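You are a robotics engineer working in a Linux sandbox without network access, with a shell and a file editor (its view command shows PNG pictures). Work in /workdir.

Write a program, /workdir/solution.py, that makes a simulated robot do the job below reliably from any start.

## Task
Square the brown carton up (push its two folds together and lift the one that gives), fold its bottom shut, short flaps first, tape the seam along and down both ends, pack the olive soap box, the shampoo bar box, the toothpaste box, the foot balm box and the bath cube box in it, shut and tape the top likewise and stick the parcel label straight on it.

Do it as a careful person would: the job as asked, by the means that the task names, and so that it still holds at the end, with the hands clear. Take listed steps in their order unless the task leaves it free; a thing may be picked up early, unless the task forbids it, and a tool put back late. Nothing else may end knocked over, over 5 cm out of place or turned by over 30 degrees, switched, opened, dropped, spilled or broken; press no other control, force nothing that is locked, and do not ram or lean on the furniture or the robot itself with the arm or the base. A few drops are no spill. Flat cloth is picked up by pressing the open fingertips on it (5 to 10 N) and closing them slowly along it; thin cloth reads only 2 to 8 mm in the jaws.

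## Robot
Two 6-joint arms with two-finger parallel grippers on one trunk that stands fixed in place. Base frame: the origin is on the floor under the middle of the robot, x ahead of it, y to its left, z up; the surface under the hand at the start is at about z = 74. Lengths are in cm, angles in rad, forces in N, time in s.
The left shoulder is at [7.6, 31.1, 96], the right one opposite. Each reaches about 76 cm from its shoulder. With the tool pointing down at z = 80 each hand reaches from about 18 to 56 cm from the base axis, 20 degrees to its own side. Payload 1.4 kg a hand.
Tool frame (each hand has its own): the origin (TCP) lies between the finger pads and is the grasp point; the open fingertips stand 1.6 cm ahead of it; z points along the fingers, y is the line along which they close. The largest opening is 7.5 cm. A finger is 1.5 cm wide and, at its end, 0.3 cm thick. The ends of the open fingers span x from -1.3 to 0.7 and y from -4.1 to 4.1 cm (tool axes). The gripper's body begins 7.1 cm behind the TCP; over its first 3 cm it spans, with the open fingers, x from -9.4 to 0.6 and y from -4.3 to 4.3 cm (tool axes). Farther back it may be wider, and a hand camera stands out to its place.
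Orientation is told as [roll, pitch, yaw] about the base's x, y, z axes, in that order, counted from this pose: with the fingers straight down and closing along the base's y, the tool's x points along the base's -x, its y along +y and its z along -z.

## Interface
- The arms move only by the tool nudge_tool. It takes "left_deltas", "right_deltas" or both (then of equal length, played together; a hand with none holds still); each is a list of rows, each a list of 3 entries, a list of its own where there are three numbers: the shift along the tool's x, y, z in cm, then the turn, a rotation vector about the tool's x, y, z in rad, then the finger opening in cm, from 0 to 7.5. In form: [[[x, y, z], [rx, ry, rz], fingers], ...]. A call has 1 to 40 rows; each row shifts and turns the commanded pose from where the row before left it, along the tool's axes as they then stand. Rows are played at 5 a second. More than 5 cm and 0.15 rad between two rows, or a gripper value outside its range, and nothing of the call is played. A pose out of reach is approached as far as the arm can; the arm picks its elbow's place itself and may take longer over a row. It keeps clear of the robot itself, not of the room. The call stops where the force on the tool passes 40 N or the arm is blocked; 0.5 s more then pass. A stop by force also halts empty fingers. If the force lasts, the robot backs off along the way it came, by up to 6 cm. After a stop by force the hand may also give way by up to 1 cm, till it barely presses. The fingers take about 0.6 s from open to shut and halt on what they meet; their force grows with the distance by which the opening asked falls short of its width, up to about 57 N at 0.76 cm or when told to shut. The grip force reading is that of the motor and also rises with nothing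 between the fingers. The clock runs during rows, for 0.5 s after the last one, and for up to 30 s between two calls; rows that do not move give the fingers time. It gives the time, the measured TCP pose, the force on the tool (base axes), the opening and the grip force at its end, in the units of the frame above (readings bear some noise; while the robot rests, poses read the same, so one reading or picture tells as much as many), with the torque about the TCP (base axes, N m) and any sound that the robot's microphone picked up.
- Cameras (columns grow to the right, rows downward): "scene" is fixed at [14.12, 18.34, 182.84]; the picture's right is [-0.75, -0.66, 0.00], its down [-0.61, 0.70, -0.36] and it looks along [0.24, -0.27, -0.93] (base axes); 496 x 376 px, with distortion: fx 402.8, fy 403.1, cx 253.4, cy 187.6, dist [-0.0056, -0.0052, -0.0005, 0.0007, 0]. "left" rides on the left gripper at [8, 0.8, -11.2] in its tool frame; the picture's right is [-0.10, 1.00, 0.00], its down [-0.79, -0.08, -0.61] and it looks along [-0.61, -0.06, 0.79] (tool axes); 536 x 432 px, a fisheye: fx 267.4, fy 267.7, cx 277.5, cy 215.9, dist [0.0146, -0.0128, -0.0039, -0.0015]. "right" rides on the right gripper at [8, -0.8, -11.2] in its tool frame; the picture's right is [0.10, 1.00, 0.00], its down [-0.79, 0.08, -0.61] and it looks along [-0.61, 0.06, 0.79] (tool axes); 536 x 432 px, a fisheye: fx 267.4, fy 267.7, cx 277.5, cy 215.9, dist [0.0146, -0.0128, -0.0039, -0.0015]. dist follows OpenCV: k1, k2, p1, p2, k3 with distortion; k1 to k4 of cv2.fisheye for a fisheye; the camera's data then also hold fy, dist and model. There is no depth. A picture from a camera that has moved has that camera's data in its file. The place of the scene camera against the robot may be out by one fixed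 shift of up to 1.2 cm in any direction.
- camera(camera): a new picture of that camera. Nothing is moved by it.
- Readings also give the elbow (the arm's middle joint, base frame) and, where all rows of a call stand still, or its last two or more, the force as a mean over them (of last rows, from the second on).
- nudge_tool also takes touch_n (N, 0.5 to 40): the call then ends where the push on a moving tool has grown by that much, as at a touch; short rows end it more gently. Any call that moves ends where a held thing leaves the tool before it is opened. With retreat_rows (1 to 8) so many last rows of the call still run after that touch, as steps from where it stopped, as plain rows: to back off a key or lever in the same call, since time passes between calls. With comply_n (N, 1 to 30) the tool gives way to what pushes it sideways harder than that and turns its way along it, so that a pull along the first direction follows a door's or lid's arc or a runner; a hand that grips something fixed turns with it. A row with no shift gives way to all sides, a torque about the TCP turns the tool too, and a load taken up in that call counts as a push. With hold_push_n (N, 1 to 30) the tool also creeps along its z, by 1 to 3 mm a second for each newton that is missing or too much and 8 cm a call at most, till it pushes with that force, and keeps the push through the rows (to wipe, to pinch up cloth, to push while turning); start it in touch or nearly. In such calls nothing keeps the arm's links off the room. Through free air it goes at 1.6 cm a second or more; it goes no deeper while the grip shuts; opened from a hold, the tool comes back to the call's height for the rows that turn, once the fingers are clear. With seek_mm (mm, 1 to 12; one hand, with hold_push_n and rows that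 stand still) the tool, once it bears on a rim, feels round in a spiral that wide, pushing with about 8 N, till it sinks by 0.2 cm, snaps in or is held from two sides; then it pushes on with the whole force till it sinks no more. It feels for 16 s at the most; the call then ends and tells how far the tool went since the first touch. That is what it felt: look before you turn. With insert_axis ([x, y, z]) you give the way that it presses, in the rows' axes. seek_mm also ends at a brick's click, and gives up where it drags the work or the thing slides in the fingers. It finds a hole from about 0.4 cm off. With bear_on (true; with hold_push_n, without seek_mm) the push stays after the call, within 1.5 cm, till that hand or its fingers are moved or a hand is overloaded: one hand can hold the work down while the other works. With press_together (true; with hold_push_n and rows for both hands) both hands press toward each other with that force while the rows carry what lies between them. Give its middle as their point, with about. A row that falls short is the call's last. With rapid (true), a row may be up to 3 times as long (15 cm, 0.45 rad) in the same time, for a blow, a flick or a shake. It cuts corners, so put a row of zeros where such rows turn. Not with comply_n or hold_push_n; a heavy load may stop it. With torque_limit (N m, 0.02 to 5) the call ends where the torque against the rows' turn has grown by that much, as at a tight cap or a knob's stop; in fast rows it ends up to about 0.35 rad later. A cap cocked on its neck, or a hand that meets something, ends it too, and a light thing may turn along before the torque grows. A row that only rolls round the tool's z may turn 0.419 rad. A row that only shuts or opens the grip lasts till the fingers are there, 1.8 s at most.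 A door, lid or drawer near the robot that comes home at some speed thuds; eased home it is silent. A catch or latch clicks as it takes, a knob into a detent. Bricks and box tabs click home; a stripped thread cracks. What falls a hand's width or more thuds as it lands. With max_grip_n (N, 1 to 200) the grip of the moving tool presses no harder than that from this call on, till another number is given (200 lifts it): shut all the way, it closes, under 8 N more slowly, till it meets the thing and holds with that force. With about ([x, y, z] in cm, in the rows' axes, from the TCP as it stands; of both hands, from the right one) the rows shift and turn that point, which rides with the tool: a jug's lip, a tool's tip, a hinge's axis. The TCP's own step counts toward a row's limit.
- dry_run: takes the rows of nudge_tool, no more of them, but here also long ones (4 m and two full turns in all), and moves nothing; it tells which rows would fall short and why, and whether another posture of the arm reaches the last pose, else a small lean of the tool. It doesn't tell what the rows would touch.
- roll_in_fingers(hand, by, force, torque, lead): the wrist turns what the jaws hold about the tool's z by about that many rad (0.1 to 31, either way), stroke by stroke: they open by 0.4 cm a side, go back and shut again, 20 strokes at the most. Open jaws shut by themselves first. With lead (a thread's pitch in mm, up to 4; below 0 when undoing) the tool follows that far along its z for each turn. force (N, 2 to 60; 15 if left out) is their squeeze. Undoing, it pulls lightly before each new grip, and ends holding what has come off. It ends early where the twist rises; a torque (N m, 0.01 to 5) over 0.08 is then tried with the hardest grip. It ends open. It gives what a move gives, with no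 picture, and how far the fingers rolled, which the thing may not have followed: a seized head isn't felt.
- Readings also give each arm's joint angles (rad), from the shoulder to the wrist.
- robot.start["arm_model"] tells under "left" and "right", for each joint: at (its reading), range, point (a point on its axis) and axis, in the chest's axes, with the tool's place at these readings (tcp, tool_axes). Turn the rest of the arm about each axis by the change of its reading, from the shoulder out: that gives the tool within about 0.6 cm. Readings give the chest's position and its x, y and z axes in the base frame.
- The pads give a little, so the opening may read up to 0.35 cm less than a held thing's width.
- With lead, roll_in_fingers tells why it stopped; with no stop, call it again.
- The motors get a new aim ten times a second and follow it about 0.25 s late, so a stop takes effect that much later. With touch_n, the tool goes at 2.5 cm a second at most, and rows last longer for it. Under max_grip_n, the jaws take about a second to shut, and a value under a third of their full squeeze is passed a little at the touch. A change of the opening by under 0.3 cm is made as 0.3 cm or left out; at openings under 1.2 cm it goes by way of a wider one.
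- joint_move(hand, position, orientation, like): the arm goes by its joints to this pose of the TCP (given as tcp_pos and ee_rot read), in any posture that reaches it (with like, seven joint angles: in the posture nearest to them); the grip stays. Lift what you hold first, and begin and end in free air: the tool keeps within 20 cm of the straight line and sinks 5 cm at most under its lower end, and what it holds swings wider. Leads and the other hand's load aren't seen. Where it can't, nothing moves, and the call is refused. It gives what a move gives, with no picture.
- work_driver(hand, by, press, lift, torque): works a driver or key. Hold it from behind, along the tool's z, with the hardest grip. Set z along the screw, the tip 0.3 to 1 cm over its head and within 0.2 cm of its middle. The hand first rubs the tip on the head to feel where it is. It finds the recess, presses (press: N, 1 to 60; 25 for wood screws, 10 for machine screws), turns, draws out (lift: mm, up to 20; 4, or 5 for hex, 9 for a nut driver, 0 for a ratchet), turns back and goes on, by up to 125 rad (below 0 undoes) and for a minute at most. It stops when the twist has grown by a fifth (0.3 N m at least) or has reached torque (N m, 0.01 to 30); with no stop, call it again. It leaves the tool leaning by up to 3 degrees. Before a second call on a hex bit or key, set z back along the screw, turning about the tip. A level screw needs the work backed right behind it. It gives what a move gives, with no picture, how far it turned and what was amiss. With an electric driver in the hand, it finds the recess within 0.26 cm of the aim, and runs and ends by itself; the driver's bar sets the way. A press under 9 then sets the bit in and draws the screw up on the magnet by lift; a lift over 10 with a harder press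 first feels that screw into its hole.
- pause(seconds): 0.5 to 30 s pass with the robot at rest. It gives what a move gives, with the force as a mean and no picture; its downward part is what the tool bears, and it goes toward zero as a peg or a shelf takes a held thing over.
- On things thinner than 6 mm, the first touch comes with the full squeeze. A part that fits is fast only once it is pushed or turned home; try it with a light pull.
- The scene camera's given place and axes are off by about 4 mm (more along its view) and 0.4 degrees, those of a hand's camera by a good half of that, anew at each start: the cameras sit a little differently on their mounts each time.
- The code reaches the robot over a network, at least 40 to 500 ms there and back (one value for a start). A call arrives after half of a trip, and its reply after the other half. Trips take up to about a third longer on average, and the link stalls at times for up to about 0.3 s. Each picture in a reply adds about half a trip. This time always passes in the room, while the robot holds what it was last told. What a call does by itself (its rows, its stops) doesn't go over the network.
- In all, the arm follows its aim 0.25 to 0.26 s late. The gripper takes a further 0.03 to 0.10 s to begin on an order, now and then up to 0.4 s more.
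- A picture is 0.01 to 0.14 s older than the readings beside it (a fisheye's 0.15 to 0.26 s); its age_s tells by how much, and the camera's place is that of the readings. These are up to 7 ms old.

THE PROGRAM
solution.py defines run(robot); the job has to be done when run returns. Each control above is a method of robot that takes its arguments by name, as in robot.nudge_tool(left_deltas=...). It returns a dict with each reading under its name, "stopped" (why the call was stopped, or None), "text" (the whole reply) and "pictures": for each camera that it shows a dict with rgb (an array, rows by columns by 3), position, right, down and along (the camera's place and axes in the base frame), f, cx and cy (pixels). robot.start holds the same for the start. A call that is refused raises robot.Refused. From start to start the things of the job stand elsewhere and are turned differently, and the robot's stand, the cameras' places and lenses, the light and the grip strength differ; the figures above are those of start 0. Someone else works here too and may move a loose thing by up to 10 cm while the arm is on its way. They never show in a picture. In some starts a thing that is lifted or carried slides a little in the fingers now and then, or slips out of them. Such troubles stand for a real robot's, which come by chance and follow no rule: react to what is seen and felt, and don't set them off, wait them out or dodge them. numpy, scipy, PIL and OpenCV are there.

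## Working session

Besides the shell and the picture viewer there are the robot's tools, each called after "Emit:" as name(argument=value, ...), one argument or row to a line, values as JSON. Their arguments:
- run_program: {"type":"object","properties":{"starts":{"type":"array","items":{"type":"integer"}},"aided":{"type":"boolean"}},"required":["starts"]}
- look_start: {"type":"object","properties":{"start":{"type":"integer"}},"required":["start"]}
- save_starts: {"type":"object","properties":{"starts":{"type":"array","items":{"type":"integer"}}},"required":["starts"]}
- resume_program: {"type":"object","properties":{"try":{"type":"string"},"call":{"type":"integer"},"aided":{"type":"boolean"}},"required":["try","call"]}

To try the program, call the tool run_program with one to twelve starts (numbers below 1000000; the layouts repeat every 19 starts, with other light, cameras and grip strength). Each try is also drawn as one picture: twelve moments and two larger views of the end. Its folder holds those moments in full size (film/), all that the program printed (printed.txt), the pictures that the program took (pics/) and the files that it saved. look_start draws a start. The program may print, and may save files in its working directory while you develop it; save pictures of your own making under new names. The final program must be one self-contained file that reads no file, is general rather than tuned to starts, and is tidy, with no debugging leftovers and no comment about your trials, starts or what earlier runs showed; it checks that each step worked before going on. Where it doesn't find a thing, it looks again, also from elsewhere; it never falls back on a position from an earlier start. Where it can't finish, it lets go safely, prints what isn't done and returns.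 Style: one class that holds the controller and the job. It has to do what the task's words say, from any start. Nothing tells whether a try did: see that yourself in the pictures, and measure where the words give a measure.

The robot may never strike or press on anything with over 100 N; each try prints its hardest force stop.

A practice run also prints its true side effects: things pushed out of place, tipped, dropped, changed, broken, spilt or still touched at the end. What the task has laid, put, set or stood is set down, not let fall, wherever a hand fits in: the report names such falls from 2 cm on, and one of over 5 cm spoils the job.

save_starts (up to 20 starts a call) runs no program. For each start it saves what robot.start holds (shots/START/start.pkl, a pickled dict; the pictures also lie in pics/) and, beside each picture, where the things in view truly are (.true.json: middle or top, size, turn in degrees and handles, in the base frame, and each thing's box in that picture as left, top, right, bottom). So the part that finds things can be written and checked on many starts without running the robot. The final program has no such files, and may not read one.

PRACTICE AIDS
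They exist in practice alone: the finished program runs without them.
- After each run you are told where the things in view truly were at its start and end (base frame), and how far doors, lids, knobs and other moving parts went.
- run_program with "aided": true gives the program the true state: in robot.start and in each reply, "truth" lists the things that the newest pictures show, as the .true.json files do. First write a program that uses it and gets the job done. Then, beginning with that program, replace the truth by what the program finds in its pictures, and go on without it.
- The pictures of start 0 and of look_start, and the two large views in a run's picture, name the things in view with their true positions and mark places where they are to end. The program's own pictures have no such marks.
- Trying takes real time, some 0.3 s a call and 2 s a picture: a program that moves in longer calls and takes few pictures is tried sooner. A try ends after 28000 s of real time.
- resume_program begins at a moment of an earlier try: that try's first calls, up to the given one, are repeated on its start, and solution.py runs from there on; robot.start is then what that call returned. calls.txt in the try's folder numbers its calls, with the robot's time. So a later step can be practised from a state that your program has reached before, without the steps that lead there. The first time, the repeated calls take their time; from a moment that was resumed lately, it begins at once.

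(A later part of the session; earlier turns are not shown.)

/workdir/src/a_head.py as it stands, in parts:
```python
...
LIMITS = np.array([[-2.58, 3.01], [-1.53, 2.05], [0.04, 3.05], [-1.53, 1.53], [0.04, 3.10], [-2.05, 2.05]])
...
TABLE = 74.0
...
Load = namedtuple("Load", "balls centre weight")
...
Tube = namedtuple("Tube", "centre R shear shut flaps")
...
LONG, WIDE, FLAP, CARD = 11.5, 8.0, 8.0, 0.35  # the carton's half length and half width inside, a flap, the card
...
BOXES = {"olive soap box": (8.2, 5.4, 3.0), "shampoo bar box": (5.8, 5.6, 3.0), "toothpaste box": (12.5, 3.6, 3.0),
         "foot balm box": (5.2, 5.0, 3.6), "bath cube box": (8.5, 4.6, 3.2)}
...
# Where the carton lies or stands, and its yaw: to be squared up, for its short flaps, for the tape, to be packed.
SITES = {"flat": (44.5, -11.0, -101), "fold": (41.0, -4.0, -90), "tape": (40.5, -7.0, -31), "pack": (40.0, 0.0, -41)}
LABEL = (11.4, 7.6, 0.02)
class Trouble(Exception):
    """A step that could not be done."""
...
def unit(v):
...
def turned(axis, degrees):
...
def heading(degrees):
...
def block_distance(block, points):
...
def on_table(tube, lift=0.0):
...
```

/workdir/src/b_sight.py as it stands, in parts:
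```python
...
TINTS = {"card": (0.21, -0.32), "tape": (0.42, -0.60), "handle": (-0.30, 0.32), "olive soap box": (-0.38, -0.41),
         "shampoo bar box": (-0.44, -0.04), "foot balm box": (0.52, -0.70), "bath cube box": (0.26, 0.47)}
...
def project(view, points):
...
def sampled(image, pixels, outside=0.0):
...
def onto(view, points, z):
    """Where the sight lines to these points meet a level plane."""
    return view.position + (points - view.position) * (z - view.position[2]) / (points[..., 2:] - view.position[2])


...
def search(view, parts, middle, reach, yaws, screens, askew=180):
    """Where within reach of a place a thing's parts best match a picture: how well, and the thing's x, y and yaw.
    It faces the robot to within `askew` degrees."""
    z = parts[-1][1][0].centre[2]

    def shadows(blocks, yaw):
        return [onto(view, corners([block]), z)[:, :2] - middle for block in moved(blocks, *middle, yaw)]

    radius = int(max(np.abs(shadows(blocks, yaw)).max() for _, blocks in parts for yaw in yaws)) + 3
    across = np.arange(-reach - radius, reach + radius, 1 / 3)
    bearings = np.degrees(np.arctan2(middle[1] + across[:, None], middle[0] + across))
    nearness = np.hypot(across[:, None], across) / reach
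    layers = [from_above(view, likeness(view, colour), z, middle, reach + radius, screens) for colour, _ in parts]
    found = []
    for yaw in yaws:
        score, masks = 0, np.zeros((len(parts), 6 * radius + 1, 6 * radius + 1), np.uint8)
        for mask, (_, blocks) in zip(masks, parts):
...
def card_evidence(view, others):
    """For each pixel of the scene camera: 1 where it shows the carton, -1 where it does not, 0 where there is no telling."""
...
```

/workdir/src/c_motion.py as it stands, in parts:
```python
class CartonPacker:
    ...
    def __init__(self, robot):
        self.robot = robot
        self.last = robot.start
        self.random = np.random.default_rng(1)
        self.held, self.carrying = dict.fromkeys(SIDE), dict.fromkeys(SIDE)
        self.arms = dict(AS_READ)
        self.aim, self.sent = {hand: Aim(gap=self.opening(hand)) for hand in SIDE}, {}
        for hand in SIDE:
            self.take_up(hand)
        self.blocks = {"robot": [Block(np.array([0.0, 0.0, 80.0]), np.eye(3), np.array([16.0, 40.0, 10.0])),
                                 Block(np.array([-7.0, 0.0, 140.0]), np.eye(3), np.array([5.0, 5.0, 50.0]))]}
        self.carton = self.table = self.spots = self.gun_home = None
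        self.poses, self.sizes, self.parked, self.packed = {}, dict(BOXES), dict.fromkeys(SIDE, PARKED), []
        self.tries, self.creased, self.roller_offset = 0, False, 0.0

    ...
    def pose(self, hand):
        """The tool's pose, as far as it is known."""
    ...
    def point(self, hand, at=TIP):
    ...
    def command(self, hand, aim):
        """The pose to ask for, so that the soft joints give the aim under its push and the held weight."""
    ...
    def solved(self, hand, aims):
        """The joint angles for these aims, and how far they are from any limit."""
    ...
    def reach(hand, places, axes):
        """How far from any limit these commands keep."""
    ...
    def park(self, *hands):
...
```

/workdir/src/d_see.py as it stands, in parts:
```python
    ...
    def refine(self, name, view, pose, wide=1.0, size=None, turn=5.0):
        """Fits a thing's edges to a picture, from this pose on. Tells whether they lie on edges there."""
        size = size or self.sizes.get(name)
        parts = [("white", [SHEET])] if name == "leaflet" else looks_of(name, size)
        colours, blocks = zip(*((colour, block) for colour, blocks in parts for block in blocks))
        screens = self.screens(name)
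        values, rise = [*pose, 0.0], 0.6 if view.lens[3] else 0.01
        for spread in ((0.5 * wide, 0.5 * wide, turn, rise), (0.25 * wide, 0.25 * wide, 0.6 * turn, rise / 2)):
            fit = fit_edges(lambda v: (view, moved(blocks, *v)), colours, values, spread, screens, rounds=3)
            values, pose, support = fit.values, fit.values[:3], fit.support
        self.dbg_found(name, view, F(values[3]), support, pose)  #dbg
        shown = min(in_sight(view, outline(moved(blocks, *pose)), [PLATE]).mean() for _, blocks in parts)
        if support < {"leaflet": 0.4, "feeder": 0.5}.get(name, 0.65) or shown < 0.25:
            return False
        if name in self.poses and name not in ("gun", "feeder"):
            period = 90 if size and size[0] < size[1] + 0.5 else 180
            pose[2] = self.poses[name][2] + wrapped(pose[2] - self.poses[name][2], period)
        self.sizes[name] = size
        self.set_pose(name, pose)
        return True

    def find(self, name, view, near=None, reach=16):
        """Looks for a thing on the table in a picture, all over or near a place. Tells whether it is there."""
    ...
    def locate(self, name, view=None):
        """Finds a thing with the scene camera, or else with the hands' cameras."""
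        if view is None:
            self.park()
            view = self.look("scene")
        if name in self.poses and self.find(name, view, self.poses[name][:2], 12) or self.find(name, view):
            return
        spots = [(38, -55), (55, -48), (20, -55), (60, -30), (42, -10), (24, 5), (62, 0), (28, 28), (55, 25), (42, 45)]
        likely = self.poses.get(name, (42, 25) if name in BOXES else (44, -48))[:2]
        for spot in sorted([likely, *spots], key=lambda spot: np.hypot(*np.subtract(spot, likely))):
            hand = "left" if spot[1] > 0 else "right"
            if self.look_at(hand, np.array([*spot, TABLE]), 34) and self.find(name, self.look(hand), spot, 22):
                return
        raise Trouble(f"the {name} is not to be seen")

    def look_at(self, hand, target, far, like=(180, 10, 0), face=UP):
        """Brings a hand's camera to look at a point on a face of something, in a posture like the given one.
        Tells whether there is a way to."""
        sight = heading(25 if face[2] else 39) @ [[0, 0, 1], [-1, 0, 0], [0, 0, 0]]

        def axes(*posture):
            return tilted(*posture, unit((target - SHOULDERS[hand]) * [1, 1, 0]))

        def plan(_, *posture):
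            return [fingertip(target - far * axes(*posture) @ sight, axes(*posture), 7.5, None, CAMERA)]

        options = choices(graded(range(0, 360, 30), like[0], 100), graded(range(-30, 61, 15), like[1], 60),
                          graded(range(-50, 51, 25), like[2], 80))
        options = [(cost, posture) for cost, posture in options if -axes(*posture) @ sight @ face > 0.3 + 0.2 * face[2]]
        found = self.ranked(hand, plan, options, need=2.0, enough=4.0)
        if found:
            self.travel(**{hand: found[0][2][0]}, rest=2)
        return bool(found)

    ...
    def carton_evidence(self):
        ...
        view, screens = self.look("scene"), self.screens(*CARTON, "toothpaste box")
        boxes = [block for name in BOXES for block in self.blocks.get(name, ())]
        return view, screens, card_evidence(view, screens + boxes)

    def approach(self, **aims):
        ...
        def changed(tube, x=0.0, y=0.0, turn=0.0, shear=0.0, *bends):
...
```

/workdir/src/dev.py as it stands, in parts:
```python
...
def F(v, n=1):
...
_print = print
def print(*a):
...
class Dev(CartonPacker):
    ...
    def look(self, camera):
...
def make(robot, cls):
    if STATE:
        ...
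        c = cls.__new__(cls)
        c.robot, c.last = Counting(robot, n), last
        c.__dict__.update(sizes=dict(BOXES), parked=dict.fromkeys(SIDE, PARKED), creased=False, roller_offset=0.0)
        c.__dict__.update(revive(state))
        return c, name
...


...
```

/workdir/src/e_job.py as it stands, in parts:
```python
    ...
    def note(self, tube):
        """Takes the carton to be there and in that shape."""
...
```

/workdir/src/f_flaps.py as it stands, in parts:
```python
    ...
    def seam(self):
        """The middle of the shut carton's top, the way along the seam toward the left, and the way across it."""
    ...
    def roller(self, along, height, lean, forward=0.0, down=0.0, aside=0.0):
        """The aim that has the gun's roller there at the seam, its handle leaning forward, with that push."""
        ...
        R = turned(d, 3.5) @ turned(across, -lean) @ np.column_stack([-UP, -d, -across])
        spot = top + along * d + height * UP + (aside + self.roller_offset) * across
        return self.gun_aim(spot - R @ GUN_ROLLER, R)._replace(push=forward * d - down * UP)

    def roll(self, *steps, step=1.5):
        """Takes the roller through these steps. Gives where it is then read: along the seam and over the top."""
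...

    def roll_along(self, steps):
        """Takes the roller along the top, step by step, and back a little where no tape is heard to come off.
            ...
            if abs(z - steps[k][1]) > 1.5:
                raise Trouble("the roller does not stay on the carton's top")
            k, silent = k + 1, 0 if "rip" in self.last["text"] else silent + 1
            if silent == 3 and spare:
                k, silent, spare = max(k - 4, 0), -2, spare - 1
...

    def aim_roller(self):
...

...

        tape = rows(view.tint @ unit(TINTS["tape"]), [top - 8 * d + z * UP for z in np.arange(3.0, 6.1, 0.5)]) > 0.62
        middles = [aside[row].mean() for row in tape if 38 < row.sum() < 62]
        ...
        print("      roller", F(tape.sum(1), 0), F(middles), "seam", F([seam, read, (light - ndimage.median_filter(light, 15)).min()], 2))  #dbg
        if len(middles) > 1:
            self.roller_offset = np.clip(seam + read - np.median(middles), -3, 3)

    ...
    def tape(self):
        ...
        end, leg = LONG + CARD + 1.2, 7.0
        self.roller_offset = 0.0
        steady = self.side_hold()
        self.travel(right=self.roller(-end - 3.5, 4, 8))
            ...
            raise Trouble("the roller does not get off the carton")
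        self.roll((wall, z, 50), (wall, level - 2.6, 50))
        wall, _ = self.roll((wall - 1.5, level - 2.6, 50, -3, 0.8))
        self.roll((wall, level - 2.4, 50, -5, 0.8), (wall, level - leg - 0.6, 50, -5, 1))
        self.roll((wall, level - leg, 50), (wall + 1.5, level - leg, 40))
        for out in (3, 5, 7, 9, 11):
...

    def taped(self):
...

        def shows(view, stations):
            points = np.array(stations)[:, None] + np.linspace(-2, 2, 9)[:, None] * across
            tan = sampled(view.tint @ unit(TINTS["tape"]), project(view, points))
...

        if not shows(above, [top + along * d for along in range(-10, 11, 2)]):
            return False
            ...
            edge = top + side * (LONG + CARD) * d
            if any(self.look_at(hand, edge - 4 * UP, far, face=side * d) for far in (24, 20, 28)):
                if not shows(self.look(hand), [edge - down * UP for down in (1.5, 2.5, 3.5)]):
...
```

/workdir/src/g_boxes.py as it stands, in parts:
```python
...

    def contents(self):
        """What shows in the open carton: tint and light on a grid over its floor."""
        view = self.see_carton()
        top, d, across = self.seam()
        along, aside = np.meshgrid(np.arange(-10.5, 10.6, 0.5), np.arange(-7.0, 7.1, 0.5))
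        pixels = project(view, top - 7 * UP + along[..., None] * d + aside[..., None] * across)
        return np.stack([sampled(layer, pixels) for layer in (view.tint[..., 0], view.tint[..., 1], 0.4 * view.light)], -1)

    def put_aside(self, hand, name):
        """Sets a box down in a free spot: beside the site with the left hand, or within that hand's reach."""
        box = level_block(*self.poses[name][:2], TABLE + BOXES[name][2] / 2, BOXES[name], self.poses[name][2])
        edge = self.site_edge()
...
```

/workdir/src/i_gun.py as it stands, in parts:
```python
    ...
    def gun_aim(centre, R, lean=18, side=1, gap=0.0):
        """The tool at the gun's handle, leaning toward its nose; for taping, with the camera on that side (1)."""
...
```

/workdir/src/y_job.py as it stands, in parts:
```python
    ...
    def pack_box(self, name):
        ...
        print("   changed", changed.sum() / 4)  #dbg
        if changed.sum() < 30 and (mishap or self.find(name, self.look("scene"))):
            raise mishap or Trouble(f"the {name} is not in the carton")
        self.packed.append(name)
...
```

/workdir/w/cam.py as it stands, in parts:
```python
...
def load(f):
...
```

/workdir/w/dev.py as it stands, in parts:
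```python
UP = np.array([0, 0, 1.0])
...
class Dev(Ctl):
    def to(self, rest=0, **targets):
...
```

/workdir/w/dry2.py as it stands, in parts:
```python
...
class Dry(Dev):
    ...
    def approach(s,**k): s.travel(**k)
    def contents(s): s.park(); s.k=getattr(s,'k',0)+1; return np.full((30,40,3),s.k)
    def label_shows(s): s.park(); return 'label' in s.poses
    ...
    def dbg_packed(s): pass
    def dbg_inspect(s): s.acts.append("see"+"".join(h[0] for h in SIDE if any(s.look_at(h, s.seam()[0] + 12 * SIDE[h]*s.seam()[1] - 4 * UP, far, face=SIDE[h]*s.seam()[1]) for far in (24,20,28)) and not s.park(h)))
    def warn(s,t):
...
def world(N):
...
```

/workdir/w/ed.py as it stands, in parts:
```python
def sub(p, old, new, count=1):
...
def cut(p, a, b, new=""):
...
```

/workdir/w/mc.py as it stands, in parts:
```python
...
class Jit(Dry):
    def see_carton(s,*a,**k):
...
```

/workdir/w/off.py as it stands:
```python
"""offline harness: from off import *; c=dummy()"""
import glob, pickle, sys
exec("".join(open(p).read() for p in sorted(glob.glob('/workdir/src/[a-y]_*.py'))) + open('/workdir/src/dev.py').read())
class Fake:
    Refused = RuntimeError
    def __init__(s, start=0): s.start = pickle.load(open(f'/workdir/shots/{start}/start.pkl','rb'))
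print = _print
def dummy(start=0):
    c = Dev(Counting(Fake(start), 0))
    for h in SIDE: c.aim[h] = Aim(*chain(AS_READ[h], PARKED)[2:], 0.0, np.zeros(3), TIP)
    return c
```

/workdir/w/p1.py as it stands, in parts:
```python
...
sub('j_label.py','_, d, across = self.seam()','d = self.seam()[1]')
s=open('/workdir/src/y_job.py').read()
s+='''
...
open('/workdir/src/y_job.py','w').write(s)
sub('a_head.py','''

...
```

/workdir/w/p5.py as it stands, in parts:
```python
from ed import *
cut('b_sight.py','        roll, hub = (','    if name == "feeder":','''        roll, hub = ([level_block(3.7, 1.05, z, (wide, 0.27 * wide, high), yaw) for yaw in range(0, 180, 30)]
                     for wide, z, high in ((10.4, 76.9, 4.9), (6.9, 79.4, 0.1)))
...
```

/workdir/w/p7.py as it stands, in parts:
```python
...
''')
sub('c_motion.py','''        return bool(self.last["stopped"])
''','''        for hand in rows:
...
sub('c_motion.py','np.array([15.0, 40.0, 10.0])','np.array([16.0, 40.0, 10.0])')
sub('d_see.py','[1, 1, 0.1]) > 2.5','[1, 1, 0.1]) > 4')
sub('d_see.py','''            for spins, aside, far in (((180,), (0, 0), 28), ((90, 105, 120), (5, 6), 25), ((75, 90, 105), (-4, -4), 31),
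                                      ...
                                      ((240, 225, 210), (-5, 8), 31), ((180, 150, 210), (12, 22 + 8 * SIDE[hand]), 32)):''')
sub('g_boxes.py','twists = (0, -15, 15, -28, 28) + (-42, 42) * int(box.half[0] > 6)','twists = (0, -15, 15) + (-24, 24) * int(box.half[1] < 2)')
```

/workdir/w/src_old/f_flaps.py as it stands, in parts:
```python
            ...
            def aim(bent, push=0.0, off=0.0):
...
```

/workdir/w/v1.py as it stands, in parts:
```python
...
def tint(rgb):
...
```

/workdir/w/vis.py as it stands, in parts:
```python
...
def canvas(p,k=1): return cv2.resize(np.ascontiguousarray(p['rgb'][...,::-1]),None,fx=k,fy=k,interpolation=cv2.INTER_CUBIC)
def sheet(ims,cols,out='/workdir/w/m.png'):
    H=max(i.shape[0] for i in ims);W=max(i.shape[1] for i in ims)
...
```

```bash
cd /workdir && cp -r src /tmp/src_087 && cat > /tmp/e1.py <<'EOF'
import sys; sys.path.insert(0,'/workdir/w')
from ed import *
# onto / search
sub('b_sight.py', "(z - view.position[2]) / (points[..., 2:] - view.position[2])", "(z - view.position[2]) / np.minimum(points[..., 2:] - view.position[2], -3)")
sub('b_sight.py', "radius = int(max(np.abs(shadows(blocks, yaw)).max() for _, blocks in parts for yaw in yaws)) + 3",
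    "radius = min(int(max(np.abs(shadows(blocks, yaw)).max() for _, blocks in parts for yaw in yaws)) + 3, 60)")
# nothing lies under the robot
sub('d_see.py', """        if support < {"leaflet": 0.4, "feeder": 0.5}.get(name, 0.65) or shown < 0.25:
""", """        on_robot = block_distance(self.blocks["robot"][0], np.array([*pose[:2], TABLE + 6])) < -3
        if support < {"leaflet": 0.4, "feeder": 0.5}.get(name, 0.65) or shown < 0.25 or on_robot:
""")
# evidence with boxes inside
sub('d_see.py', """        boxes = [block for name in BOXES for block in self.blocks.get(name, ())]
        return view, screens, card_evidence(view, screens + boxes)
""", """        boxes = [block for name in BOXES if name not in self.packed for block in self.blocks.get(name, ())]
        evidence = card_evidence(view, screens + boxes)
        if self.carton.shut:
            evidence[ndimage.binary_fill_holes(evidence > 0) & (evidence < 0)] = 0
        return view, screens, evidence
""")
# look in with the hand
sub('d_see.py', """like=(180, 10, 0), face=UP):
        \"\"\"Brings a hand's camera to look at a point on a face of something, in a posture like the given one.
        Tells whether there is a way to.\"\"\"""", """like=(180, 10, 0), face=UP, slant=60):
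        \"\"\"Brings a hand's camera to look at a point on a face of something, at no more than that slant and in a posture
        like the given one. Tells whether there is a way to.\"\"\"""")
sub('d_see.py', "@ sight @ face > 0.3 + 0.2 * face[2]]", "@ sight @ face > heading(slant)[0]]")
sub('f_flaps.py', "face=side * d) for far", "face=side * d, slant=72.5) for far")
cut('g_boxes.py', "    def contents(self):", "    def put_aside", '''    def contents(self):
        """What shows in the open carton from above: tint and light on a grid at the height of the boxes."""
        view = self.see_carton()
        top, d, across = self.seam()
        if any(self.look_at("left", top - 7 * UP, far, slant=13) for far in (38, 42)):
            view = self.look("left")
        along, aside = np.meshgrid(np.arange(-10.5, 10.6, 0.5), np.arange(-7.0, 7.1, 0.5))
        pixels = project(view, top - 7 * UP + along[..., None] * d + aside[..., None] * across)
        return np.stack([sampled(layer, pixels) for layer in (view.tint[..., 0], view.tint[..., 1], 0.4 * view.light)], -1)

''')
sub('y_job.py', """        if changed.sum() < 30 and (mishap or self.find(name, self.look("scene"))):
""", """        self.park()
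        if changed.sum() < 30 and (mishap or self.find(name, self.look("scene"))):
""")
# tape test
cut('f_flaps.py', "            points = np.array(stations)[:, None] + np.linspace(-2, 2, 9)", "        if not shows(above", '''            points = np.array(stations)[:, None] + np.linspace(-6.5, 6.5, 27)[:, None] * across
            tan = sampled(view.tint @ unit(TINTS["tape"]), project(view, points))
            strip, beside = np.sort(tan[:, 9:18])[:, -4], np.median(np.hstack([tan[:, :5], tan[:, -5:]]), axis=1)
            print("      tape", F(strip, 2), F(strip - beside, 2))  #dbg
            return bool(np.all(strip > beside + 0.08))

''')
# steering
sub('f_flaps.py', "(aside + self.roller_offset) * across", "(aside + self.roller_offset + self.roller_trim) * across")
sub('c_motion.py', "self.tries, self.creased, self.roller_offset = 0, False, 0.0", "self.tries, self.creased, self.roller_offset, self.roller_trim = 0, False, 0.0, 0.0")
sub('dev.py', "creased=False, roller_offset=0.0)", "creased=False, roller_offset=0.0, roller_trim=0.0)")
sub('f_flaps.py', """    def roll_along(self, steps):""", '''    def steer(self):
        """Makes up for how far the roller has strayed from the seam."""
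        top, _, across = self.seam()
        astray = (self.point("right", self.aim["right"].at) - top) @ across - self.roller_offset
        self.roller_trim = np.clip(self.roller_trim - 0.6 * astray, -1.5, 1.5)

    def roll_along(self, steps):''')
sub('f_flaps.py', """                raise Trouble("the roller does not stay on the carton's top")
""", """                raise Trouble("the roller does not stay on the carton's top")
            self.steer()
""")
sub('f_flaps.py', """        self.roller_offset = 0.0
        steady""", """        self.roller_offset = self.roller_trim = 0.0
        steady""")
sub('f_flaps.py', """        self.roll((wall, z, 50), (wall, level - 2.6, 50))
        wall, _ = self.roll((wall - 1.5, level - 2.6, 50, -3, 0.8))
        self.roll((wall, level - 2.4, 50, -5, 0.8), (wall, level - leg - 0.6, 50, -5, 1))
""", """        self.roller_trim = 0.0
        self.roll((wall, z, 50), (wall, level - 2.6, 50))
        wall, _ = self.roll((wall - 1.5, level - 2.6, 50, -3, 0.8))
        for down in (2.4, 4.5, leg + 0.6):
            self.steer()
            self.roll((wall, level - down, 50, -5, 0.9))
""")
sub('f_flaps.py', "for z in np.arange(3.0, 6.1, 0.5)]", "for z in np.arange(2.0, 6.1, 0.25)]")
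EOF
python3 /tmp/e1.py && sed -i 's/face=SIDE\[h\]\*s.seam()\[1\]) for far/face=SIDE[h]*s.seam()[1],slant=72.5) for far/; s/def contents(s): s.park(); /def contents(s): s.park(); any(s.look_at("left",s.seam()[0]-7*UP,far,slant=13) for far in (38,42)) or s.acts.append("ANOLOOK"); /' w/dry2.py && grep -n "roller (" runs/087_start30[246]/log.txt | cut -c1-200; (w/py mc.py "[118,126]" -s -v > /tmp/a.txt 2>&1 & w/py mc.py "[184]" -s -v > /tmp/b.txt 2>&1; w/py mc.py "[213]" -m -v >> /tmp/b.txt 2>&1; wait); grep -B6 TROUBLE /tmp/a.txt /tmp/b.txt | cut -c1-220
```

```text
runs/087_start302/log.txt:188:      roller (50 17 36 48 45 0 0) (-0.4 -0.1 -0.1) seam (0.20 0.14 -0.58)
runs/087_start302/log.txt:286:      roller (49 0 18 0 0 0 0) (-0.7) seam (0.10 0.10 -0.35)
runs/087_start302/log.txt:562:      roller (20 50 47 44 40 0 0) (-0.3 -0.2 -0.3 -0.3) seam (-0.20 0.08 -0.23)
runs/087_start304/log.txt:159:      roller (20 21 48 0 0 0 0) (-0.5) seam (-0.00 -0.11 -0.27)
runs/087_start304/log.txt:405:      roller (48 0 28 0 0 0 0) (-0.9) seam (-0.30 -0.14 -0.13)
runs/087_start306/log.txt:141:      roller (51 49 0 47 48 0 0) (-0.2 -0.2 -0.0 0.0) seam (0.30 0.07 -0.41)
runs/087_start306/log.txt:394:      roller (51 49 0 49 30 0 0) (-0.0 -0.1 0.1) seam (-0.00 0.06 -0.23)
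/tmp/a.txt-       l: e=(-0.0 -0.0 -0.0) f=(-0.0 0.0 -14.4) g=0.2 r: e=(0.0 0.0 -0.0) f=(-0.0 0.0 -16.0) g=0.2 
/tmp/a.txt-       r: e=(0.0 0.0 -0.0) f=(-0.0 -0.0 0.0) g=2.2 
/tmp/a.txt-   choose hold the flaps down [(-0.0, 'left', (30,))]
/tmp/a.txt-       l: e=(-0.0 -0.0 0.0) f=(-0.0 0.0 -16.0) g=5.6 
/tmp/a.txt-  R108 (-8.0 4.0 -5.0) -> (-8.0 0.0 4.0) f (0.0 -0.0 0.0)    heard: rip snap
/tmp/a.txt-  R110 (-8.0 1.2 -5.0 0.0 3.0 -5.5) -> (-8.0 -5.5 1.2) f (0.0 -0.0 -3.0)    heard: rip snap
/tmp/a.txt:118 4 TROUBLE tape_shut() the right arm does not reach far enough | move < move < roll < roll t=309 cpu=19
--
/tmp/a.txt-      flap 99 (49.6 6.3 1.0 -0.2) (49.6 6.3 1.0 -0.2) {}
/tmp/a.txt-      flap 100 (59.7 6.2 1.0 -0.2) (59.7 6.2 1.0 -0.2) {}
/tmp/a.txt-      flap 101 (69.8 6.0 1.0 -0.2) (69.8 6.0 1.0 -0.2) {}
/tmp/a.txt-      flap 102 (79.9 5.8 1.0 -0.3) (79.9 5.8 1.0 -0.3) {}
/tmp/a.txt-       l: e=(-0.0 0.0 -0.0) f=(-0.0 0.0 -16.0) g=0.2 r: e=(-0.0 0.0 -0.0) f=(0.0 -0.0 -16.0) g=0.2 
/tmp/a.txt-       r: e=(-0.0 0.0 -0.0) f=(0.0 0.0 -0.0) g=2.2 
/tmp/a.txt:126 12 TROUBLE tape_shut() the right arm does not reach far enough | travel < tape < tape < tape_shut t=305 cpu=19
--
/tmp/b.txt-  R120 (-8.0 1.2 -5.0 0.0 3.0 -5.5) -> (-8.0 -5.5 1.2) f (-0.0 0.0 -3.0)    heard: rip snap
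/tmp/b.txt-  R121 (-16.5 -5.8 -5.0) -> (-16.5 -0.0 -5.8) f (-0.0 0.0 0.0)    heard: rip snap
/tmp/b.txt-  R122 (-13.0 -5.8 -5.0 4.5) -> (-13.0 -0.0 -5.8) f (4.5 0.0 0.0)    heard: rip snap
/tmp/b.txt-  R123 (-13.0 -2.1 -5.0 7.0 -1.0) -> (-13.1 0.0 -2.1) f (7.0 0.0 1.0)    heard: rip snap
/tmp/b.txt-  R124 (-13.0 -0.8 -5.0 6.5 -1.0) -> (-13.0 -0.0 -0.8) f (6.5 0.0 1.0)    heard: rip snap
/tmp/b.txt-  R125 (-13.0 -0.8 -5.0 0.8) -> (-13.0 -0.0 -0.8) f (0.8 0.0 -0.0)    heard: rip snap
/tmp/b.txt:184 13 TROUBLE tape_shut() the right arm does not reach far enough | move < move < roll < roll t=347 cpu=20
--
/tmp/b.txt-  R117 (-8.0 1.2 -5.0 0.0 3.0 -5.5) -> (-8.0 -5.5 1.2) f (0.0 0.0 -3.0)    heard: rip snap
/tmp/b.txt-  R118 (-16.5 -5.8 -5.0) -> (-16.6 0.0 -5.8) f (0.0 0.0 -0.0)    heard: rip snap
/tmp/b.txt-  R119 (-13.0 -5.8 -5.0 4.5) -> (-13.0 0.0 -5.8) f (4.5 -0.0 0.0)    heard: rip snap
/tmp/b.txt-  R120 (-13.0 -2.1 -5.0 7.0 -1.0) -> (-13.0 -0.0 -2.1) f (7.0 -0.0 1.0)    heard: rip snap
/tmp/b.txt-  R121 (-13.0 -0.8 -5.0 6.5 -1.0) -> (-13.0 0.0 -0.8) f (6.5 -0.0 1.0)    heard: rip snap
/tmp/b.txt-  R122 (-13.0 -0.8 -5.0 0.8) -> (-13.0 0.0 -0.8) f (0.8 0.0 0.0)    heard: rip snap
/tmp/b.txt:213 4 TROUBLE tape_shut() the right arm does not reach far enough | move < move < roll < roll t=332 cpu=18
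```

```bash
cd /workdir && cat > w/t70.py <<'EOF'
from mc import *
c=world(4)
c.held["right"]=Load(np.zeros((1,4)),np.zeros(3),0.0)
hold=c.gun_aim(np.zeros(3),np.eye(3),18,1)
c.held["right"]=Load(np.zeros((1,4)),(np.array([1.0,0.0,-0.3])-hold.p)@hold.R,4.5)
end=LONG+CARD+1.2; level=1.2
steps=[(-end-3.5,4,8),(-8,4,-5),(-8,3.5,-5,0,0,-5.5),(-end-3.5,level+2,6),(-end-3.5,level-7,-5),(-end,level-7,-5,7),(-end,level+.7,-5,.5,-.5),(-end,level+2.1,-5,.5,-.5),(-10,level,-5,1.2,11),(-3,level,-5,1.2,11),(3,level,17,1.2,10),(9,level,50,1,7),(end,level-7.6,50,-5,1),(end+9,level-4,30)]
for shut in (False,True):
  print("shut",shut)
  for dx,dy,dyaw in [(0,0,0),(2,0,0),(-2,0,0),(0,2,0),(0,-2,0),(0,0,6),(0,0,-6),(-2,-2,0),(-2,0,-6),(-2,0,6)]:
    x,y,yaw=np.add(SITES["tape"],(dx,dy,dyaw))
    c.note(on_table(Tube(np.array([x,y,0.]),turned(UP,yaw),90.,shut,(90,90,90,90))))
    out=[]
    for s in steps:
        a=c.roller(*s); q,m=c.solved("right",[a]); m2=c.reach("right",*zip(c.command("right",a)))
        q=q[0]; st=np.minimum(q-LIMITS[:,0],LIMITS[:,1]-q); k=st.argmin()
        out.append(f"{min(m[0],m2):.2f}"+("s" if m[0]<st.min()-1e-6 else str(k+1)))
    _print(shut,dx,dy,dyaw,*out)
EOF
w/py t70.py
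```

```text
shut FalseTraceback (most recent call last):
  File "/workdir/w/t70.py", line 18, in <module>
    _print(shut,dx,dy,dyaw,*out)
    ^^^^^^
NameError: name '_print' is not defined. Did you mean: 'print'?
```

```bash
cd /workdir && sed -i '1a from off import _print' w/t70.py && w/py t70.py
```

```text
shut False
False 0 0 0 0.35s 0.48s 0.45s 0.34s 0.45s 0.36s 0.30s 0.21s 0.53s 0.60s 0.84s 0.67s 0.51s 0.63s
False 2 0 0 0.21s 0.34s 0.45s 0.20s 0.33s 0.36s 0.15s 0.07s 0.42s 0.59s 0.83s 0.71s 0.56s 0.67s
False -2 0 0 0.49s 0.53s 0.45s 0.48s 0.45s 0.37s 0.45s 0.35s 0.53s 0.61s 0.86s 0.63s 0.46s 0.59s
False 0 2 0 0.35s 0.47s 0.49s 0.34s 0.48s 0.40s 0.31s 0.22s 0.56s 0.63s 0.86s 0.67s 0.51s 0.63s
False 0 -2 0 0.34s 0.47s 0.41s 0.33s 0.42s 0.33s 0.28s 0.19s 0.50s 0.57s 0.83s 0.68s 0.51s 0.63s
False 0 0 6 0.18s 0.30s 0.38s 0.16s 0.26s 0.31s 0.10s 0.01s 0.37s 0.53s 0.80s 0.73s 0.543 0.68s
False 0 0 -6 0.52s 0.59s 0.52s 0.51s 0.51s 0.43s 0.50s 0.40s 0.59s 0.67s 0.87s 0.61s 0.45s 0.59s
False -2 -2 0 0.48s 0.50s 0.41s 0.47s 0.42s 0.33s 0.43s 0.33s 0.50s 0.57s 0.84s 0.63s 0.45s 0.59s
False -2 0 -6 0.63s 0.60s 0.52s 0.61s 0.51s 0.43s 0.53s 0.53s 0.59s 0.67s 0.88s 0.57s 0.40s 0.55s
False -2 0 6 0.32s 0.44s 0.38s 0.30s 0.40s 0.31s 0.24s 0.15s 0.48s 0.54s 0.81s 0.69s 0.513 0.64s
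shut True
True 0 0 0 0.56s 0.53s 0.45s 0.55s 0.45s 0.36s 0.47s 0.47s 0.53s 0.60s 0.803 0.593 0.513 0.63s
True 2 0 0 0.56s 0.53s 0.45s 0.54s 0.45s 0.36s 0.47s 0.47s 0.53s 0.59s 0.83s 0.593 0.523 0.67s
True -2 0 0 0.57s 0.53s 0.45s 0.55s 0.45s 0.37s 0.47s 0.47s 0.53s 0.61s 0.753 0.593 0.463 0.59s
True 0 2 0 0.59s 0.56s 0.49s 0.58s 0.48s 0.40s 0.50s 0.50s 0.56s 0.63s 0.83s 0.663 0.51s 0.63s
True 0 -2 0 0.53s 0.50s 0.41s 0.51s 0.42s 0.33s 0.44s 0.44s 0.50s 0.57s 0.763 0.523 0.443 0.63s
True 0 0 6 0.50s 0.46s 0.38s 0.49s 0.40s 0.31s 0.41s 0.41s 0.47s 0.53s 0.79s 0.473 0.373 0.623
True 0 0 -6 0.62s 0.59s 0.52s 0.60s 0.51s 0.43s 0.53s 0.53s 0.59s 0.67s 0.813 0.61s 0.45s 0.59s
True -2 -2 0 0.53s 0.50s 0.41s 0.52s 0.42s 0.33s 0.44s 0.44s 0.50s 0.57s 0.723 0.523 0.453 0.59s
True -2 0 -6 0.63s 0.60s 0.52s 0.61s 0.51s 0.43s 0.53s 0.53s 0.59s 0.67s 0.773 0.57s 0.40s 0.55s
True -2 0 6 0.51s 0.47s 0.38s 0.49s 0.40s 0.31s 0.41s 0.41s 0.48s 0.54s 0.753 0.473 0.383 0.633
```

```bash
cd /workdir && grep -H "MOVED" runs/0[6-8]*/log.txt | awk '{print}' | sed 's/runs\///; s/\/log.txt//' | cut -c1-150 | awk '{k=$1; n[k]++; if(n[k]<=2) print}' | tail -50; grep -H "TROUBLE" runs/0[78]*/log.txt | grep -i moved | cut -c1-150
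```

```text
080_start230:   ** MOVED[286] olive soap box [41.1, 3.0, 81.0] -42.0 -> [41.1, 3.1, 76.3] -45.0 hand 6
080_start230:   ** MOVED[363] olive soap box [41.1, 3.1, 76.1] -45.0 -> [44.1, -2.7, 76.1] -93.0 hand 15
080_start231:   ** MOVED[328] olive soap box [40.8, 3.7, 76.1] 140.0 -> [44.4, -3.2, 76.1] 93.0 hand 17
080_start231:   ** MOVED[328] shampoo bar box [46.4, -2.1, 76.3] -132.0 -> [44.0, -11.2, 76.2] -179.0 hand 20
080_start232:   ** MOVED[269] shampoo bar box [46.6, -1.4, 78.1] -134.0 -> [46.9, -1.1, 76.3] -133.0 hand 3
080_start232:   ** MOVED[287] foot balm box [42.8, -6.2, 78.1] 138.0 -> [42.6, -6.4, 76.6] 136.0 hand 3
080_start233:   ** MOVED[282] foot balm box [60.9, 36.3, 75.8] 6.0 -> [64.6, 40.0, 75.8] 5.0 hand 5
080_start233:   ** MOVED[353] olive soap box [40.7, 2.2, 80.8] -41.0 -> [40.7, 2.2, 76.4] -43.0 hand 7
080_start235:   ** MOVED[308] olive soap box [41.8, 2.8, 80.9] -42.0 -> [42.1, 3.0, 76.2] -47.0 hand 7
080_start235:   ** MOVED[353] olive soap box [42.1, 3.1, 76.1] -47.0 -> [45.6, -3.3, 76.1] -95.0 hand 16
080_start240:   ** MOVED[269] shampoo bar box [46.2, -2.1, 77.9] 49.0 -> [46.5, -1.8, 76.3] 50.0 hand 3
080_start240:   ** MOVED[351] olive soap box [40.0, 3.3, 80.9] 139.0 -> [40.1, 3.6, 76.1] 133.0 hand 7
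085_start232:   ** MOVED[307] olive soap box [51.7, 32.0, 78.1] 170.0 -> [57.6, 31.0, 75.5] 170.0 hand 12
085_start232:   ** MOVED[323] olive soap box [41.1, 3.3, 78.5] 140.0 -> [41.2, 3.9, 76.1] 140.0 hand 4
086_start303:   ** MOVED[276] shampoo bar box [48.1, -4.8, 77.9] -44.0 -> [48.5, -4.6, 76.4] -41.0 hand 3
086_start303:   ** MOVED[357] olive soap box [42.0, 1.2, 76.1] -39.0 -> [44.8, -4.8, 76.1] -87.0 hand 17
086_start305:   ** MOVED[389] olive soap box [42.0, 3.1, 76.2] 140.0 -> [44.9, -3.9, 76.2] 94.0 hand 17
086_start305:   ** MOVED[389] shampoo bar box [47.7, -2.2, 76.3] 140.0 -> [45.0, -11.6, 76.3] 94.0 hand 20
086_start309:   ** MOVED[186] blue tape gun [47.2, -50.0, 84.4] 26.0 -> [62.7, -48.6, 76.9] 99.0 hand 28
086_start312:   ** MOVED[277] shampoo bar box [48.1, -2.8, 78.2] -132.0 -> [48.5, -2.7, 76.6] -132.0 hand 2
086_start312:   ** MOVED[367] olive soap box [42.4, 2.8, 76.3] 139.0 -> [45.0, -3.2, 76.2] 92.0 hand 16
086_start314:   ** MOVED[370] olive soap box [41.9, 4.0, 76.1] -39.0 -> [44.8, -2.5, 76.1] -86.0 hand 16
086_start314:   ** MOVED[370] shampoo bar box [47.8, -1.6, 76.2] -132.0 -> [44.8, -10.7, 76.2] -178.0 hand 21
086_start315:   ** MOVED[250] shampoo bar box [48.0, -2.6, 77.9] 47.0 -> [48.4, -2.4, 76.4] 47.0 hand 4
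086_start315:   ** MOVED[286] olive soap box [42.2, 2.7, 77.7] 135.0 -> [42.6, 3.0, 76.2] 137.0 hand 5
086_start316:   ** MOVED[261] shampoo bar box [47.3, -3.2, 78.1] 48.0 -> [47.7, -3.0, 76.6] 49.0 hand 2
086_start316:   ** MOVED[342] olive soap box [41.7, 2.5, 76.2] 141.0 -> [44.9, -4.1, 76.1] 94.0 hand 16
086_start318:   ** MOVED[91] foot balm box [55.9, -17.0, 75.8] 84.0 -> [54.2, -12.2, 75.8] 84.0 hand 9
086_start318:   ** MOVED[334] bath cube box [48.4, 30.8, 80.8] 2.0 -> [53.4, 31.4, 75.6] 2.0 hand 18
086_start366:   ** MOVED[352] olive soap box [41.7, 4.1, 76.1] -40.0 -> [45.2, -2.2, 76.1] -88.0 hand 15
086_start366:   ** MOVED[352] shampoo bar box [47.5, -0.4, 76.3] -131.0 -> [45.8, -9.4, 76.2] -179.0 hand 17
087_start302:   ** MOVED[401] shampoo bar box [47.6, 43.0, 75.5] 107.0 -> [43.1, 40.1, 75.5] 110.0 hand 5
087_start302:   ** MOVED[421] shampoo bar box [47.7, -4.0, 78.2] 48.0 -> [48.2, -3.9, 76.7] 49.0 hand 1
087_start304:   ** MOVED[277] shampoo bar box [46.5, -2.2, 77.8] 136.0 -> [46.9, -2.0, 76.3] 139.0 hand 4
087_start304:   ** MOVED[358] olive soap box [41.0, 3.8, 76.2] -44.0 -> [44.1, -2.8, 76.2] -91.0 hand 16
087_start306:   ** MOVED[346] olive soap box [40.5, 2.8, 76.1] -38.0 -> [43.8, -3.7, 76.1] -86.0 hand 15
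087_start306:   ** MOVED[346] shampoo bar box [46.7, -2.2, 76.2] 142.0 -> [44.2, -11.6, 76.2] 94.0 hand 18
087_start307:   ** MOVED[331] olive soap box [42.3, 3.5, 76.1] -40.0 -> [45.5, -3.3, 76.1] -87.0 hand 17
087_start307:   ** MOVED[331] shampoo bar box [48.2, -1.4, 76.2] -135.0 -> [45.9, -10.9, 76.2] 178.0 hand 20
087_start308:   ** MOVED[353] olive soap box [40.5, 4.6, 76.1] 140.0 -> [44.1, -1.8, 76.1] 92.0 hand 16
087_start308:   ** MOVED[353] shampoo bar box [47.1, -0.8, 76.2] -131.0 -> [44.5, -10.4, 76.2] -179.0 hand 20
087_start309:   ** MOVED[351] toothpaste box [52.3, 32.7, 80.7] -145.0 -> [64.6, 26.8, 75.8] 177.0 hand 22
087_start310:   ** MOVED[371] olive soap box [41.9, 2.5, 76.1] 141.0 -> [45.3, -3.8, 76.1] 93.0 hand 17
087_start310:   ** MOVED[371] shampoo bar box [48.0, -3.0, 76.2] -38.0 -> [45.4, -12.0, 76.2] -86.0 hand 19
087_start311:   ** MOVED[285] foot balm box [47.1, 48.8, 75.8] 115.0 -> [40.3, 56.0, 75.8] 113.0 hand 10
087_start313:   ** MOVED[75] olive soap box [64.8, 28.6, 75.5] 84.0 -> [67.8, 27.8, 75.5] 63.0 hand 10
087_start313:   ** MOVED[308] olive soap box [41.4, 3.8, 78.1] -37.0 -> [41.5, 4.4, 76.3] -39.0 hand 5
087_start318:   ** MOVED[65] shampoo bar box [23.8, 9.3, 75.5] 96.0 -> [30.3, 9.6, 75.5] 96.0 hand 7
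087_start318:   ** MOVED[295] blue tape gun [41.6, -50.5, 79.9] 26.0 -> [40.5, -52.2, 76.9] 22.0 hand 9
087_start320:   ** MOVED[57] blue tape gun [53.0, -47.6, 80.3] 5.0 -> [62.1, -66.5, 76.8] 0.0 hand 25
runs/080_start232/log.txt:!! TROUBLE p3 317 the olive soap box has been moved | None | confirm < pick < pack < pack_box
runs/080_start232/log.txt:!! TROUBLE p3 328 the olive soap box has been moved | None | confirm < pick < pack < pack_box
runs/080_start232/log.txt:!! TROUBLE p3 343 the olive soap box has been moved | None | confirm < pick < pack < pack_box
runs/080_start232/log.txt:!! TROUBLE p3 354 the olive soap box has been moved | None | confirm < pick < pack < pack_box
runs/086_start318/log.txt:!! TROUBLE room 92 the foot balm box has been moved | None | confirm < pick < put_aside < fetch
```

```bash
cd /workdir && ls runs | sed 's/_start.*//' | uniq -c | tail -20 | tr '\n' ' '; echo; grep -h "MOVED" runs/*/log.txt | grep -i "carton" | head; cat > w/t71.py <<'EOF'
import pickle,glob,sys,numpy as np
from vis import *
from off import _print
from v11 import looks
import re
# jumps of the carton or gun or label between looks, as SEE 'exp' differences
for f in sorted(glob.glob('/workdir/runs/0[78]*/log.txt')):
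    for l in open(f):
        m=re.search(r'SEE\[(\d+)\].*exp \((\S+) (\S+)\) (\S+)',l)
        if m and np.hypot(float(m[2]),float(m[3]))>4: _print(f[14:-8],m[1],m[2],m[3],m[4],end=' ; ')
        m=re.search(r'still \((\S+) (\S+)\)',l)
        if m and float(m[1])>1.1: _print(f[14:-8],l.strip(),end=' ; ')
EOF
w/py t71.py | cut -c1-3000; echo; grep -h "MOVED" runs/*/log.txt | grep -E "gun|label" | cut -c1-130 | sort | uniq | head -20
```

```text
      1 064       1 065       1 066       1 067       1 068       1 069       1 070       1 071       4 072       6 073       6 074       6 075       4 076      12 077       1 078       1 079      12 080       1 085      12 086      12 087 
   ** MOVED[125] brown carton [40.0, 1.6, 86.8] -79.0 -> [44.4, 2.7, 87.1] -80.0 hand 66
   ** MOVED[143] brown carton [45.9, 4.4, 87.2] -89.0 -> [47.1, 5.9, 87.1] -96.0 hand 64
   ** MOVED[156] brown carton [18.4, -12.8, 88.3] -88.0 -> [16.9, -9.6, 86.1] -94.0 hand 33
   ** MOVED[162] brown carton [17.2, -9.8, 85.5] -83.0 -> [18.6, -9.5, 86.0] -75.0 hand 31
   ** MOVED[164] brown carton [18.8, -9.5, 86.0] -75.0 -> [22.3, -9.8, 86.7] -78.0 hand 28
   ** MOVED[167] brown carton [22.3, -9.8, 86.7] -78.0 -> [23.6, -13.7, 86.7] -83.0 hand 26
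   ** MOVED[198] brown carton [18.4, -9.4, 85.5] -95.0 -> [20.7, -9.4, 86.6] -94.0 hand 51
   ** MOVED[222] brown carton [29.7, 1.3, 87.1] -49.0 -> [37.6, 12.8, 87.1] -13.0 hand 56
   ** MOVED[244] brown carton [44.8, 5.9, 79.2] -43.0 -> [46.7, 8.5, 79.2] -41.0 hand 64
   ** MOVED[364] brown carton [44.9, 5.3, 79.2] -42.0 -> [46.3, 7.0, 79.2] -41.0 hand 65
074_start196 121 6.5 1.6 6 ; 074_start200 126 -10.3 -1.4 3 ; 074_start200 137 -10.2 -2.5 -1 ; 074_start200 144 -12.7 -5.7 -36 ; 074_start200 151 -12.2 -4.7 -42 ; 074_start200 158 -12.4 -6.5 -35 ; 075_start190 341 -2.6 -4.9 4 ; 075_start191 213 -2.6 -5.3 1 ; 075_start199 185 10.5 6.4 -30 ; 075_start199 199 -2.5 -11.1 -86 ; 075_start199 213 2.5 5.7 -3 ; 075_start200 177 3.1 5.3 -2 ; 075_start200 226 -2.5 -33.5 -16 ; 075_start207 147 2.9 5.1 -3 ; 075_start207 151 -2.2 -4.4 1 ; 077_start211 213 -2.0 -3.8 -3 ; 077_start214 231 -2.7 -5.3 -0 ; 077_start214 243 2.5 3.4 1 ; 077_start214 283 1.9 3.7 0 ; 077_start215 141 2.7 13.7 -7 ; 077_start217 120 6.3 13.7 -5 ; 077_start217 168 5.5 11.7 1 ; 077_start217 344 -3.1 -5.7 2 ; 077_start218 233 -2.1 -3.9 4 ; 077_start219 225 9.2 -6.2 6 ; 077_start225 234 -3.1 -5.8 -0 ; 077_start226 238 -2.1 -4.9 2 ; 080_start230 224 -1.7 -4.5 0 ; 080_start232 243 -3.2 -5.8 3 ; 080_start233 248 -2.1 -4.6 1 ; 080_start235 246 -3.2 -6.0 2 ; 080_start236 280 -5.4 -9.8 1 ; 080_start236 290 -2.7 -4.6 -1 ; 080_start236 300 -2.5 -4.0 -4 ; 080_start236 310 -2.0 -4.1 -5 ; 080_start236 320 -1.6 -3.8 -4 ; 080_start240 243 -1.1 -4.3 2 ; 086_start305 259 -2.7 -5.9 1 ; 086_start311 248 -4.8 -8.4 3 ; 086_start312 251 -1.8 -4.8 2 ; 086_start314 263 -2.3 -6.0 3 ; 086_start315 224 -2.0 -4.9 0 ; 086_start316 235 -2.0 -4.4 2 ; 086_start318 261 -2.2 -4.5 0 ; 086_start366 244 -2.8 -5.3 2 ; 087_start302 385 -2.8 -5.3 1 ; 087_start304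 251 -2.4 -4.5 2 ; 087_start309 256 -2.6 -5.3 1 ; 087_start310 264 -2.0 -3.8 3 ; 087_start311 250 -1.8 -3.7 -0 ; 087_start313 246 -3.8 -6.8 2 ; 

   ** MOVED[186] blue tape gun [47.2, -50.0, 84.4] 26.0 -> [62.7, -48.6, 76.9] 99.0 hand 28
   ** MOVED[295] blue tape gun [41.6, -50.5, 79.9] 26.0 -> [40.5, -52.2, 76.9] 22.0 hand 9
   ** MOVED[368] label feeder [61.8, -31.9, 77.7] -114.0 -> [52.7, -30.1, 77.7] -114.0 hand 12
   ** MOVED[430] blue tape gun [42.0, -48.9, 84.4] 22.0 -> [52.4, -53.1, 76.9] -1.0 hand 20
   ** MOVED[57] blue tape gun [53.0, -47.6, 80.3] 5.0 -> [62.1, -66.5, 76.8] 0.0 hand 25
```

```bash
cd /workdir && python3 - <<'EOF'
import sys; sys.path.insert(0,'/workdir/w')
from ed import *
sub('a_head.py','"tape": (40.5, -7.0, -31)','"tape": (39.7, -7.0, -33)')
sub('f_flaps.py','if len(middles) > 1:','if len(middles) > 2:')
EOF
(timeout 560 w/py mc.py "[118,126,100,102,104,106,108,112,114,116]" -s > /tmp/a.txt 2>&1 & timeout 560 sh -c 'w/py mc.py "[184]" -s; w/py mc.py "[213,201,202,203,204,206,207,208,209]" -m' > /tmp/b.txt 2>&1; wait); cat /tmp/a.txt /tmp/b.txt | cut -c1-220
```

```text
118 4 ok SHOVE oliv(42 39 -148) t=1068 cpu=53
126 12 ok t=1143 cpu=74
100 5 ok [r 0.3 feeder in move] t=1069 cpu=66
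   (no truth for gun )
102 7 ok SHOVE gun(44 -51 5) t=1037 cpu=70
104 9 ok pushloliv-35 [l 0.3 leaflet in move] t=1079 cpu=72
106 11 ok SHOVE oliv(32 45 -160) t=1064 cpu=60
   (no truth for gun )
108 13 ok t=1059 cpu=57
112 17 ok pushlbath-50 t=1055 cpu=65
   (no truth for gun )
184 13 ok t=1069 cpu=53
213 4 ok t=1061 cpu=72
201 11 ok t=1060 cpu=67
202 12 ok t=998 cpu=64
   (no truth for gun )
203 13 ok t=1045 cpu=58
   (no truth for gun )
204 14 ok t=1068 cpu=57
   (no truth for gun )
206 16 ok t=1068 cpu=56
207 17 ok t=1004 cpu=57
   (no truth for gun )
208 18 ok [r -1.1 feeder in move] [r -0.5 feeder in move] [r -0.8 feeder in move] [r 0.2 gun in move] [r 0.3 feeder in move] t=1059 cpu=60
```

```bash
cd /workdir && ls shots/15/pics shots/319/pics && w/py dry2.py "[15]" all -v 2>&1 | cut -c1-250 | tail -20; python3 - <<'EOF'
import json
for n in (15,319):
    for t in json.load(open(f'/workdir/shots/{n}/pics/000_scene.true.json')):
        if 'centre' in t and ('carton ' not in t['name']): print(n,t['name'],t['centre'],t['yaw'])
EOF
```

```text
shots/15/pics:
000_left.json
000_left.png
000_left.true.json
000_right.json
000_right.png
000_right.true.json
000_scene.json
000_scene.png
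000_scene.true.json

shots/319/pics:
000_left.json
000_left.png
000_left.true.json
000_right.json
000_right.png
000_right.true.json
000_scene.json
000_scene.png
000_scene.true.json
   laid[9] shampoo (61 25 175) at (61.0 25.0 174.8)
   choose move the toothpaste box [(-6.12, 'left', ((2, -25, 0, 0), ((61.0, 25.0, 75.5), 0), 0))]
       l: e=(0.0 -0.0 -0.0) f=(0.0 0.0 -0.0) g=3.6 
   laid[17] toothpa (61 25 -5) at (61.0 25.0 -5.2)
   choose move the bath cube box [(-5.45, 'left', ((0, -25, 0, 0), ((61.0, 25.0, 75.5), 0), 180))]
       l: e=(0.0 0.0 0.0) f=(-0.0 0.0 0.0) g=4.6 
   laid[25] bath cu (61 25 175) at (61.0 25.0 174.8)
   choose move the foot balm box [(-1.59, 'right', ((2, -55, 1.5, 15), ((40.0, 1.0, 75.5), 0), 0))]
       r: e=(-0.0 0.0 -0.0) f=(-0.0 -0.0 0.0) g=5.0 
   laid[34] foot ba (40 1 -40) at (40.0 1.0 -40.5)
   choose move the foot balm box [(-5.56, 'left', ((1, -25, 0, 0), ((61.0, 25.0, 75.5), 0), 180))]
       l: e=(-0.0 0.0 0.0) f=(-0.0 -0.0 0.0) g=5.2 
   laid[43] foot ba (61 25 85) at (61.0 25.0 84.8)
   choose move the olive soap box [(-0.02, 'right', ((0, -30, 0, 0), ((37.0, -2.0, 75.5), 0), 0))]
       r: e=(0.0 0.0 0.0) f=(0.0 -0.0 0.0) g=5.4 
   laid[52] olive s (37 -2 -46) at (37.0 -2.0 -45.9)
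   choose move the olive soap box [(-5.60, 'left', ((2, -25, 0, 0), ((61.0, 25.0, 75.5), 0), 0))]
       l: e=(0.0 0.0 -0.0) f=(-0.0 0.0 0.0) g=5.4 
   laid[61] olive s (61 25 -5) at (61.0 25.0 -5.2)
15 TROUBLE make_room() there is no way to slide the flat carton | choose_pair < slide_flat < slide_flat < place_flat l:sham l:toot l:bath r:foot [r -1.6 foot balm box in move] l:foot r:oliv [r -1.6 olive soap box in move] l:oliv flat(44 -11) t=163 ca
```

Emit:
look_start(
  start=319,
)

```text
time_s: 0.0
left_tcp_pos: [30.34, 38.59, 98.27]
left_ee_rot: [0.014, 0.014, 0.0]
left_ft_force: [-0.2, 0.5, -0.3]
left_moment: [-0.01, 0.01, 0.0]
left_finger_gap: 7.5
left_finger_force: 0.0
left_joint angles: [-0.281, 0.113, 0.0, 1.698, 1.34, 1.587, -0.281]
left_elbow: [10.81, 31.41, 122.21]
right_tcp_pos: [32.7, -29.99, 95.55]
right_ee_rot: [-0.012, -0.009, 0.005]
right_ft_force: [-0.3, -0.4, 0.0]
right_moment: [0.01, -0.03, -0.03]
right_finger_gap: 7.5
right_finger_force: 0.1
right_joint angles: [0.007, 0.143, 0.0, 1.768, 1.222, 1.583, 0.002]
right_elbow: [11.78, -30.0, 122.1]
chest position: [0.0, -0.0, 96.0]
chest axes: [[1.0, 0.0, 0.0], [0.0, 1.0, 0.0], [0.0, 0.0, 1.0]]
pictures: runs/088_start319/pics/000_scene.png, runs/088_start319/pics/000_right.png, runs/088_start319/pics/000_left.png
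```

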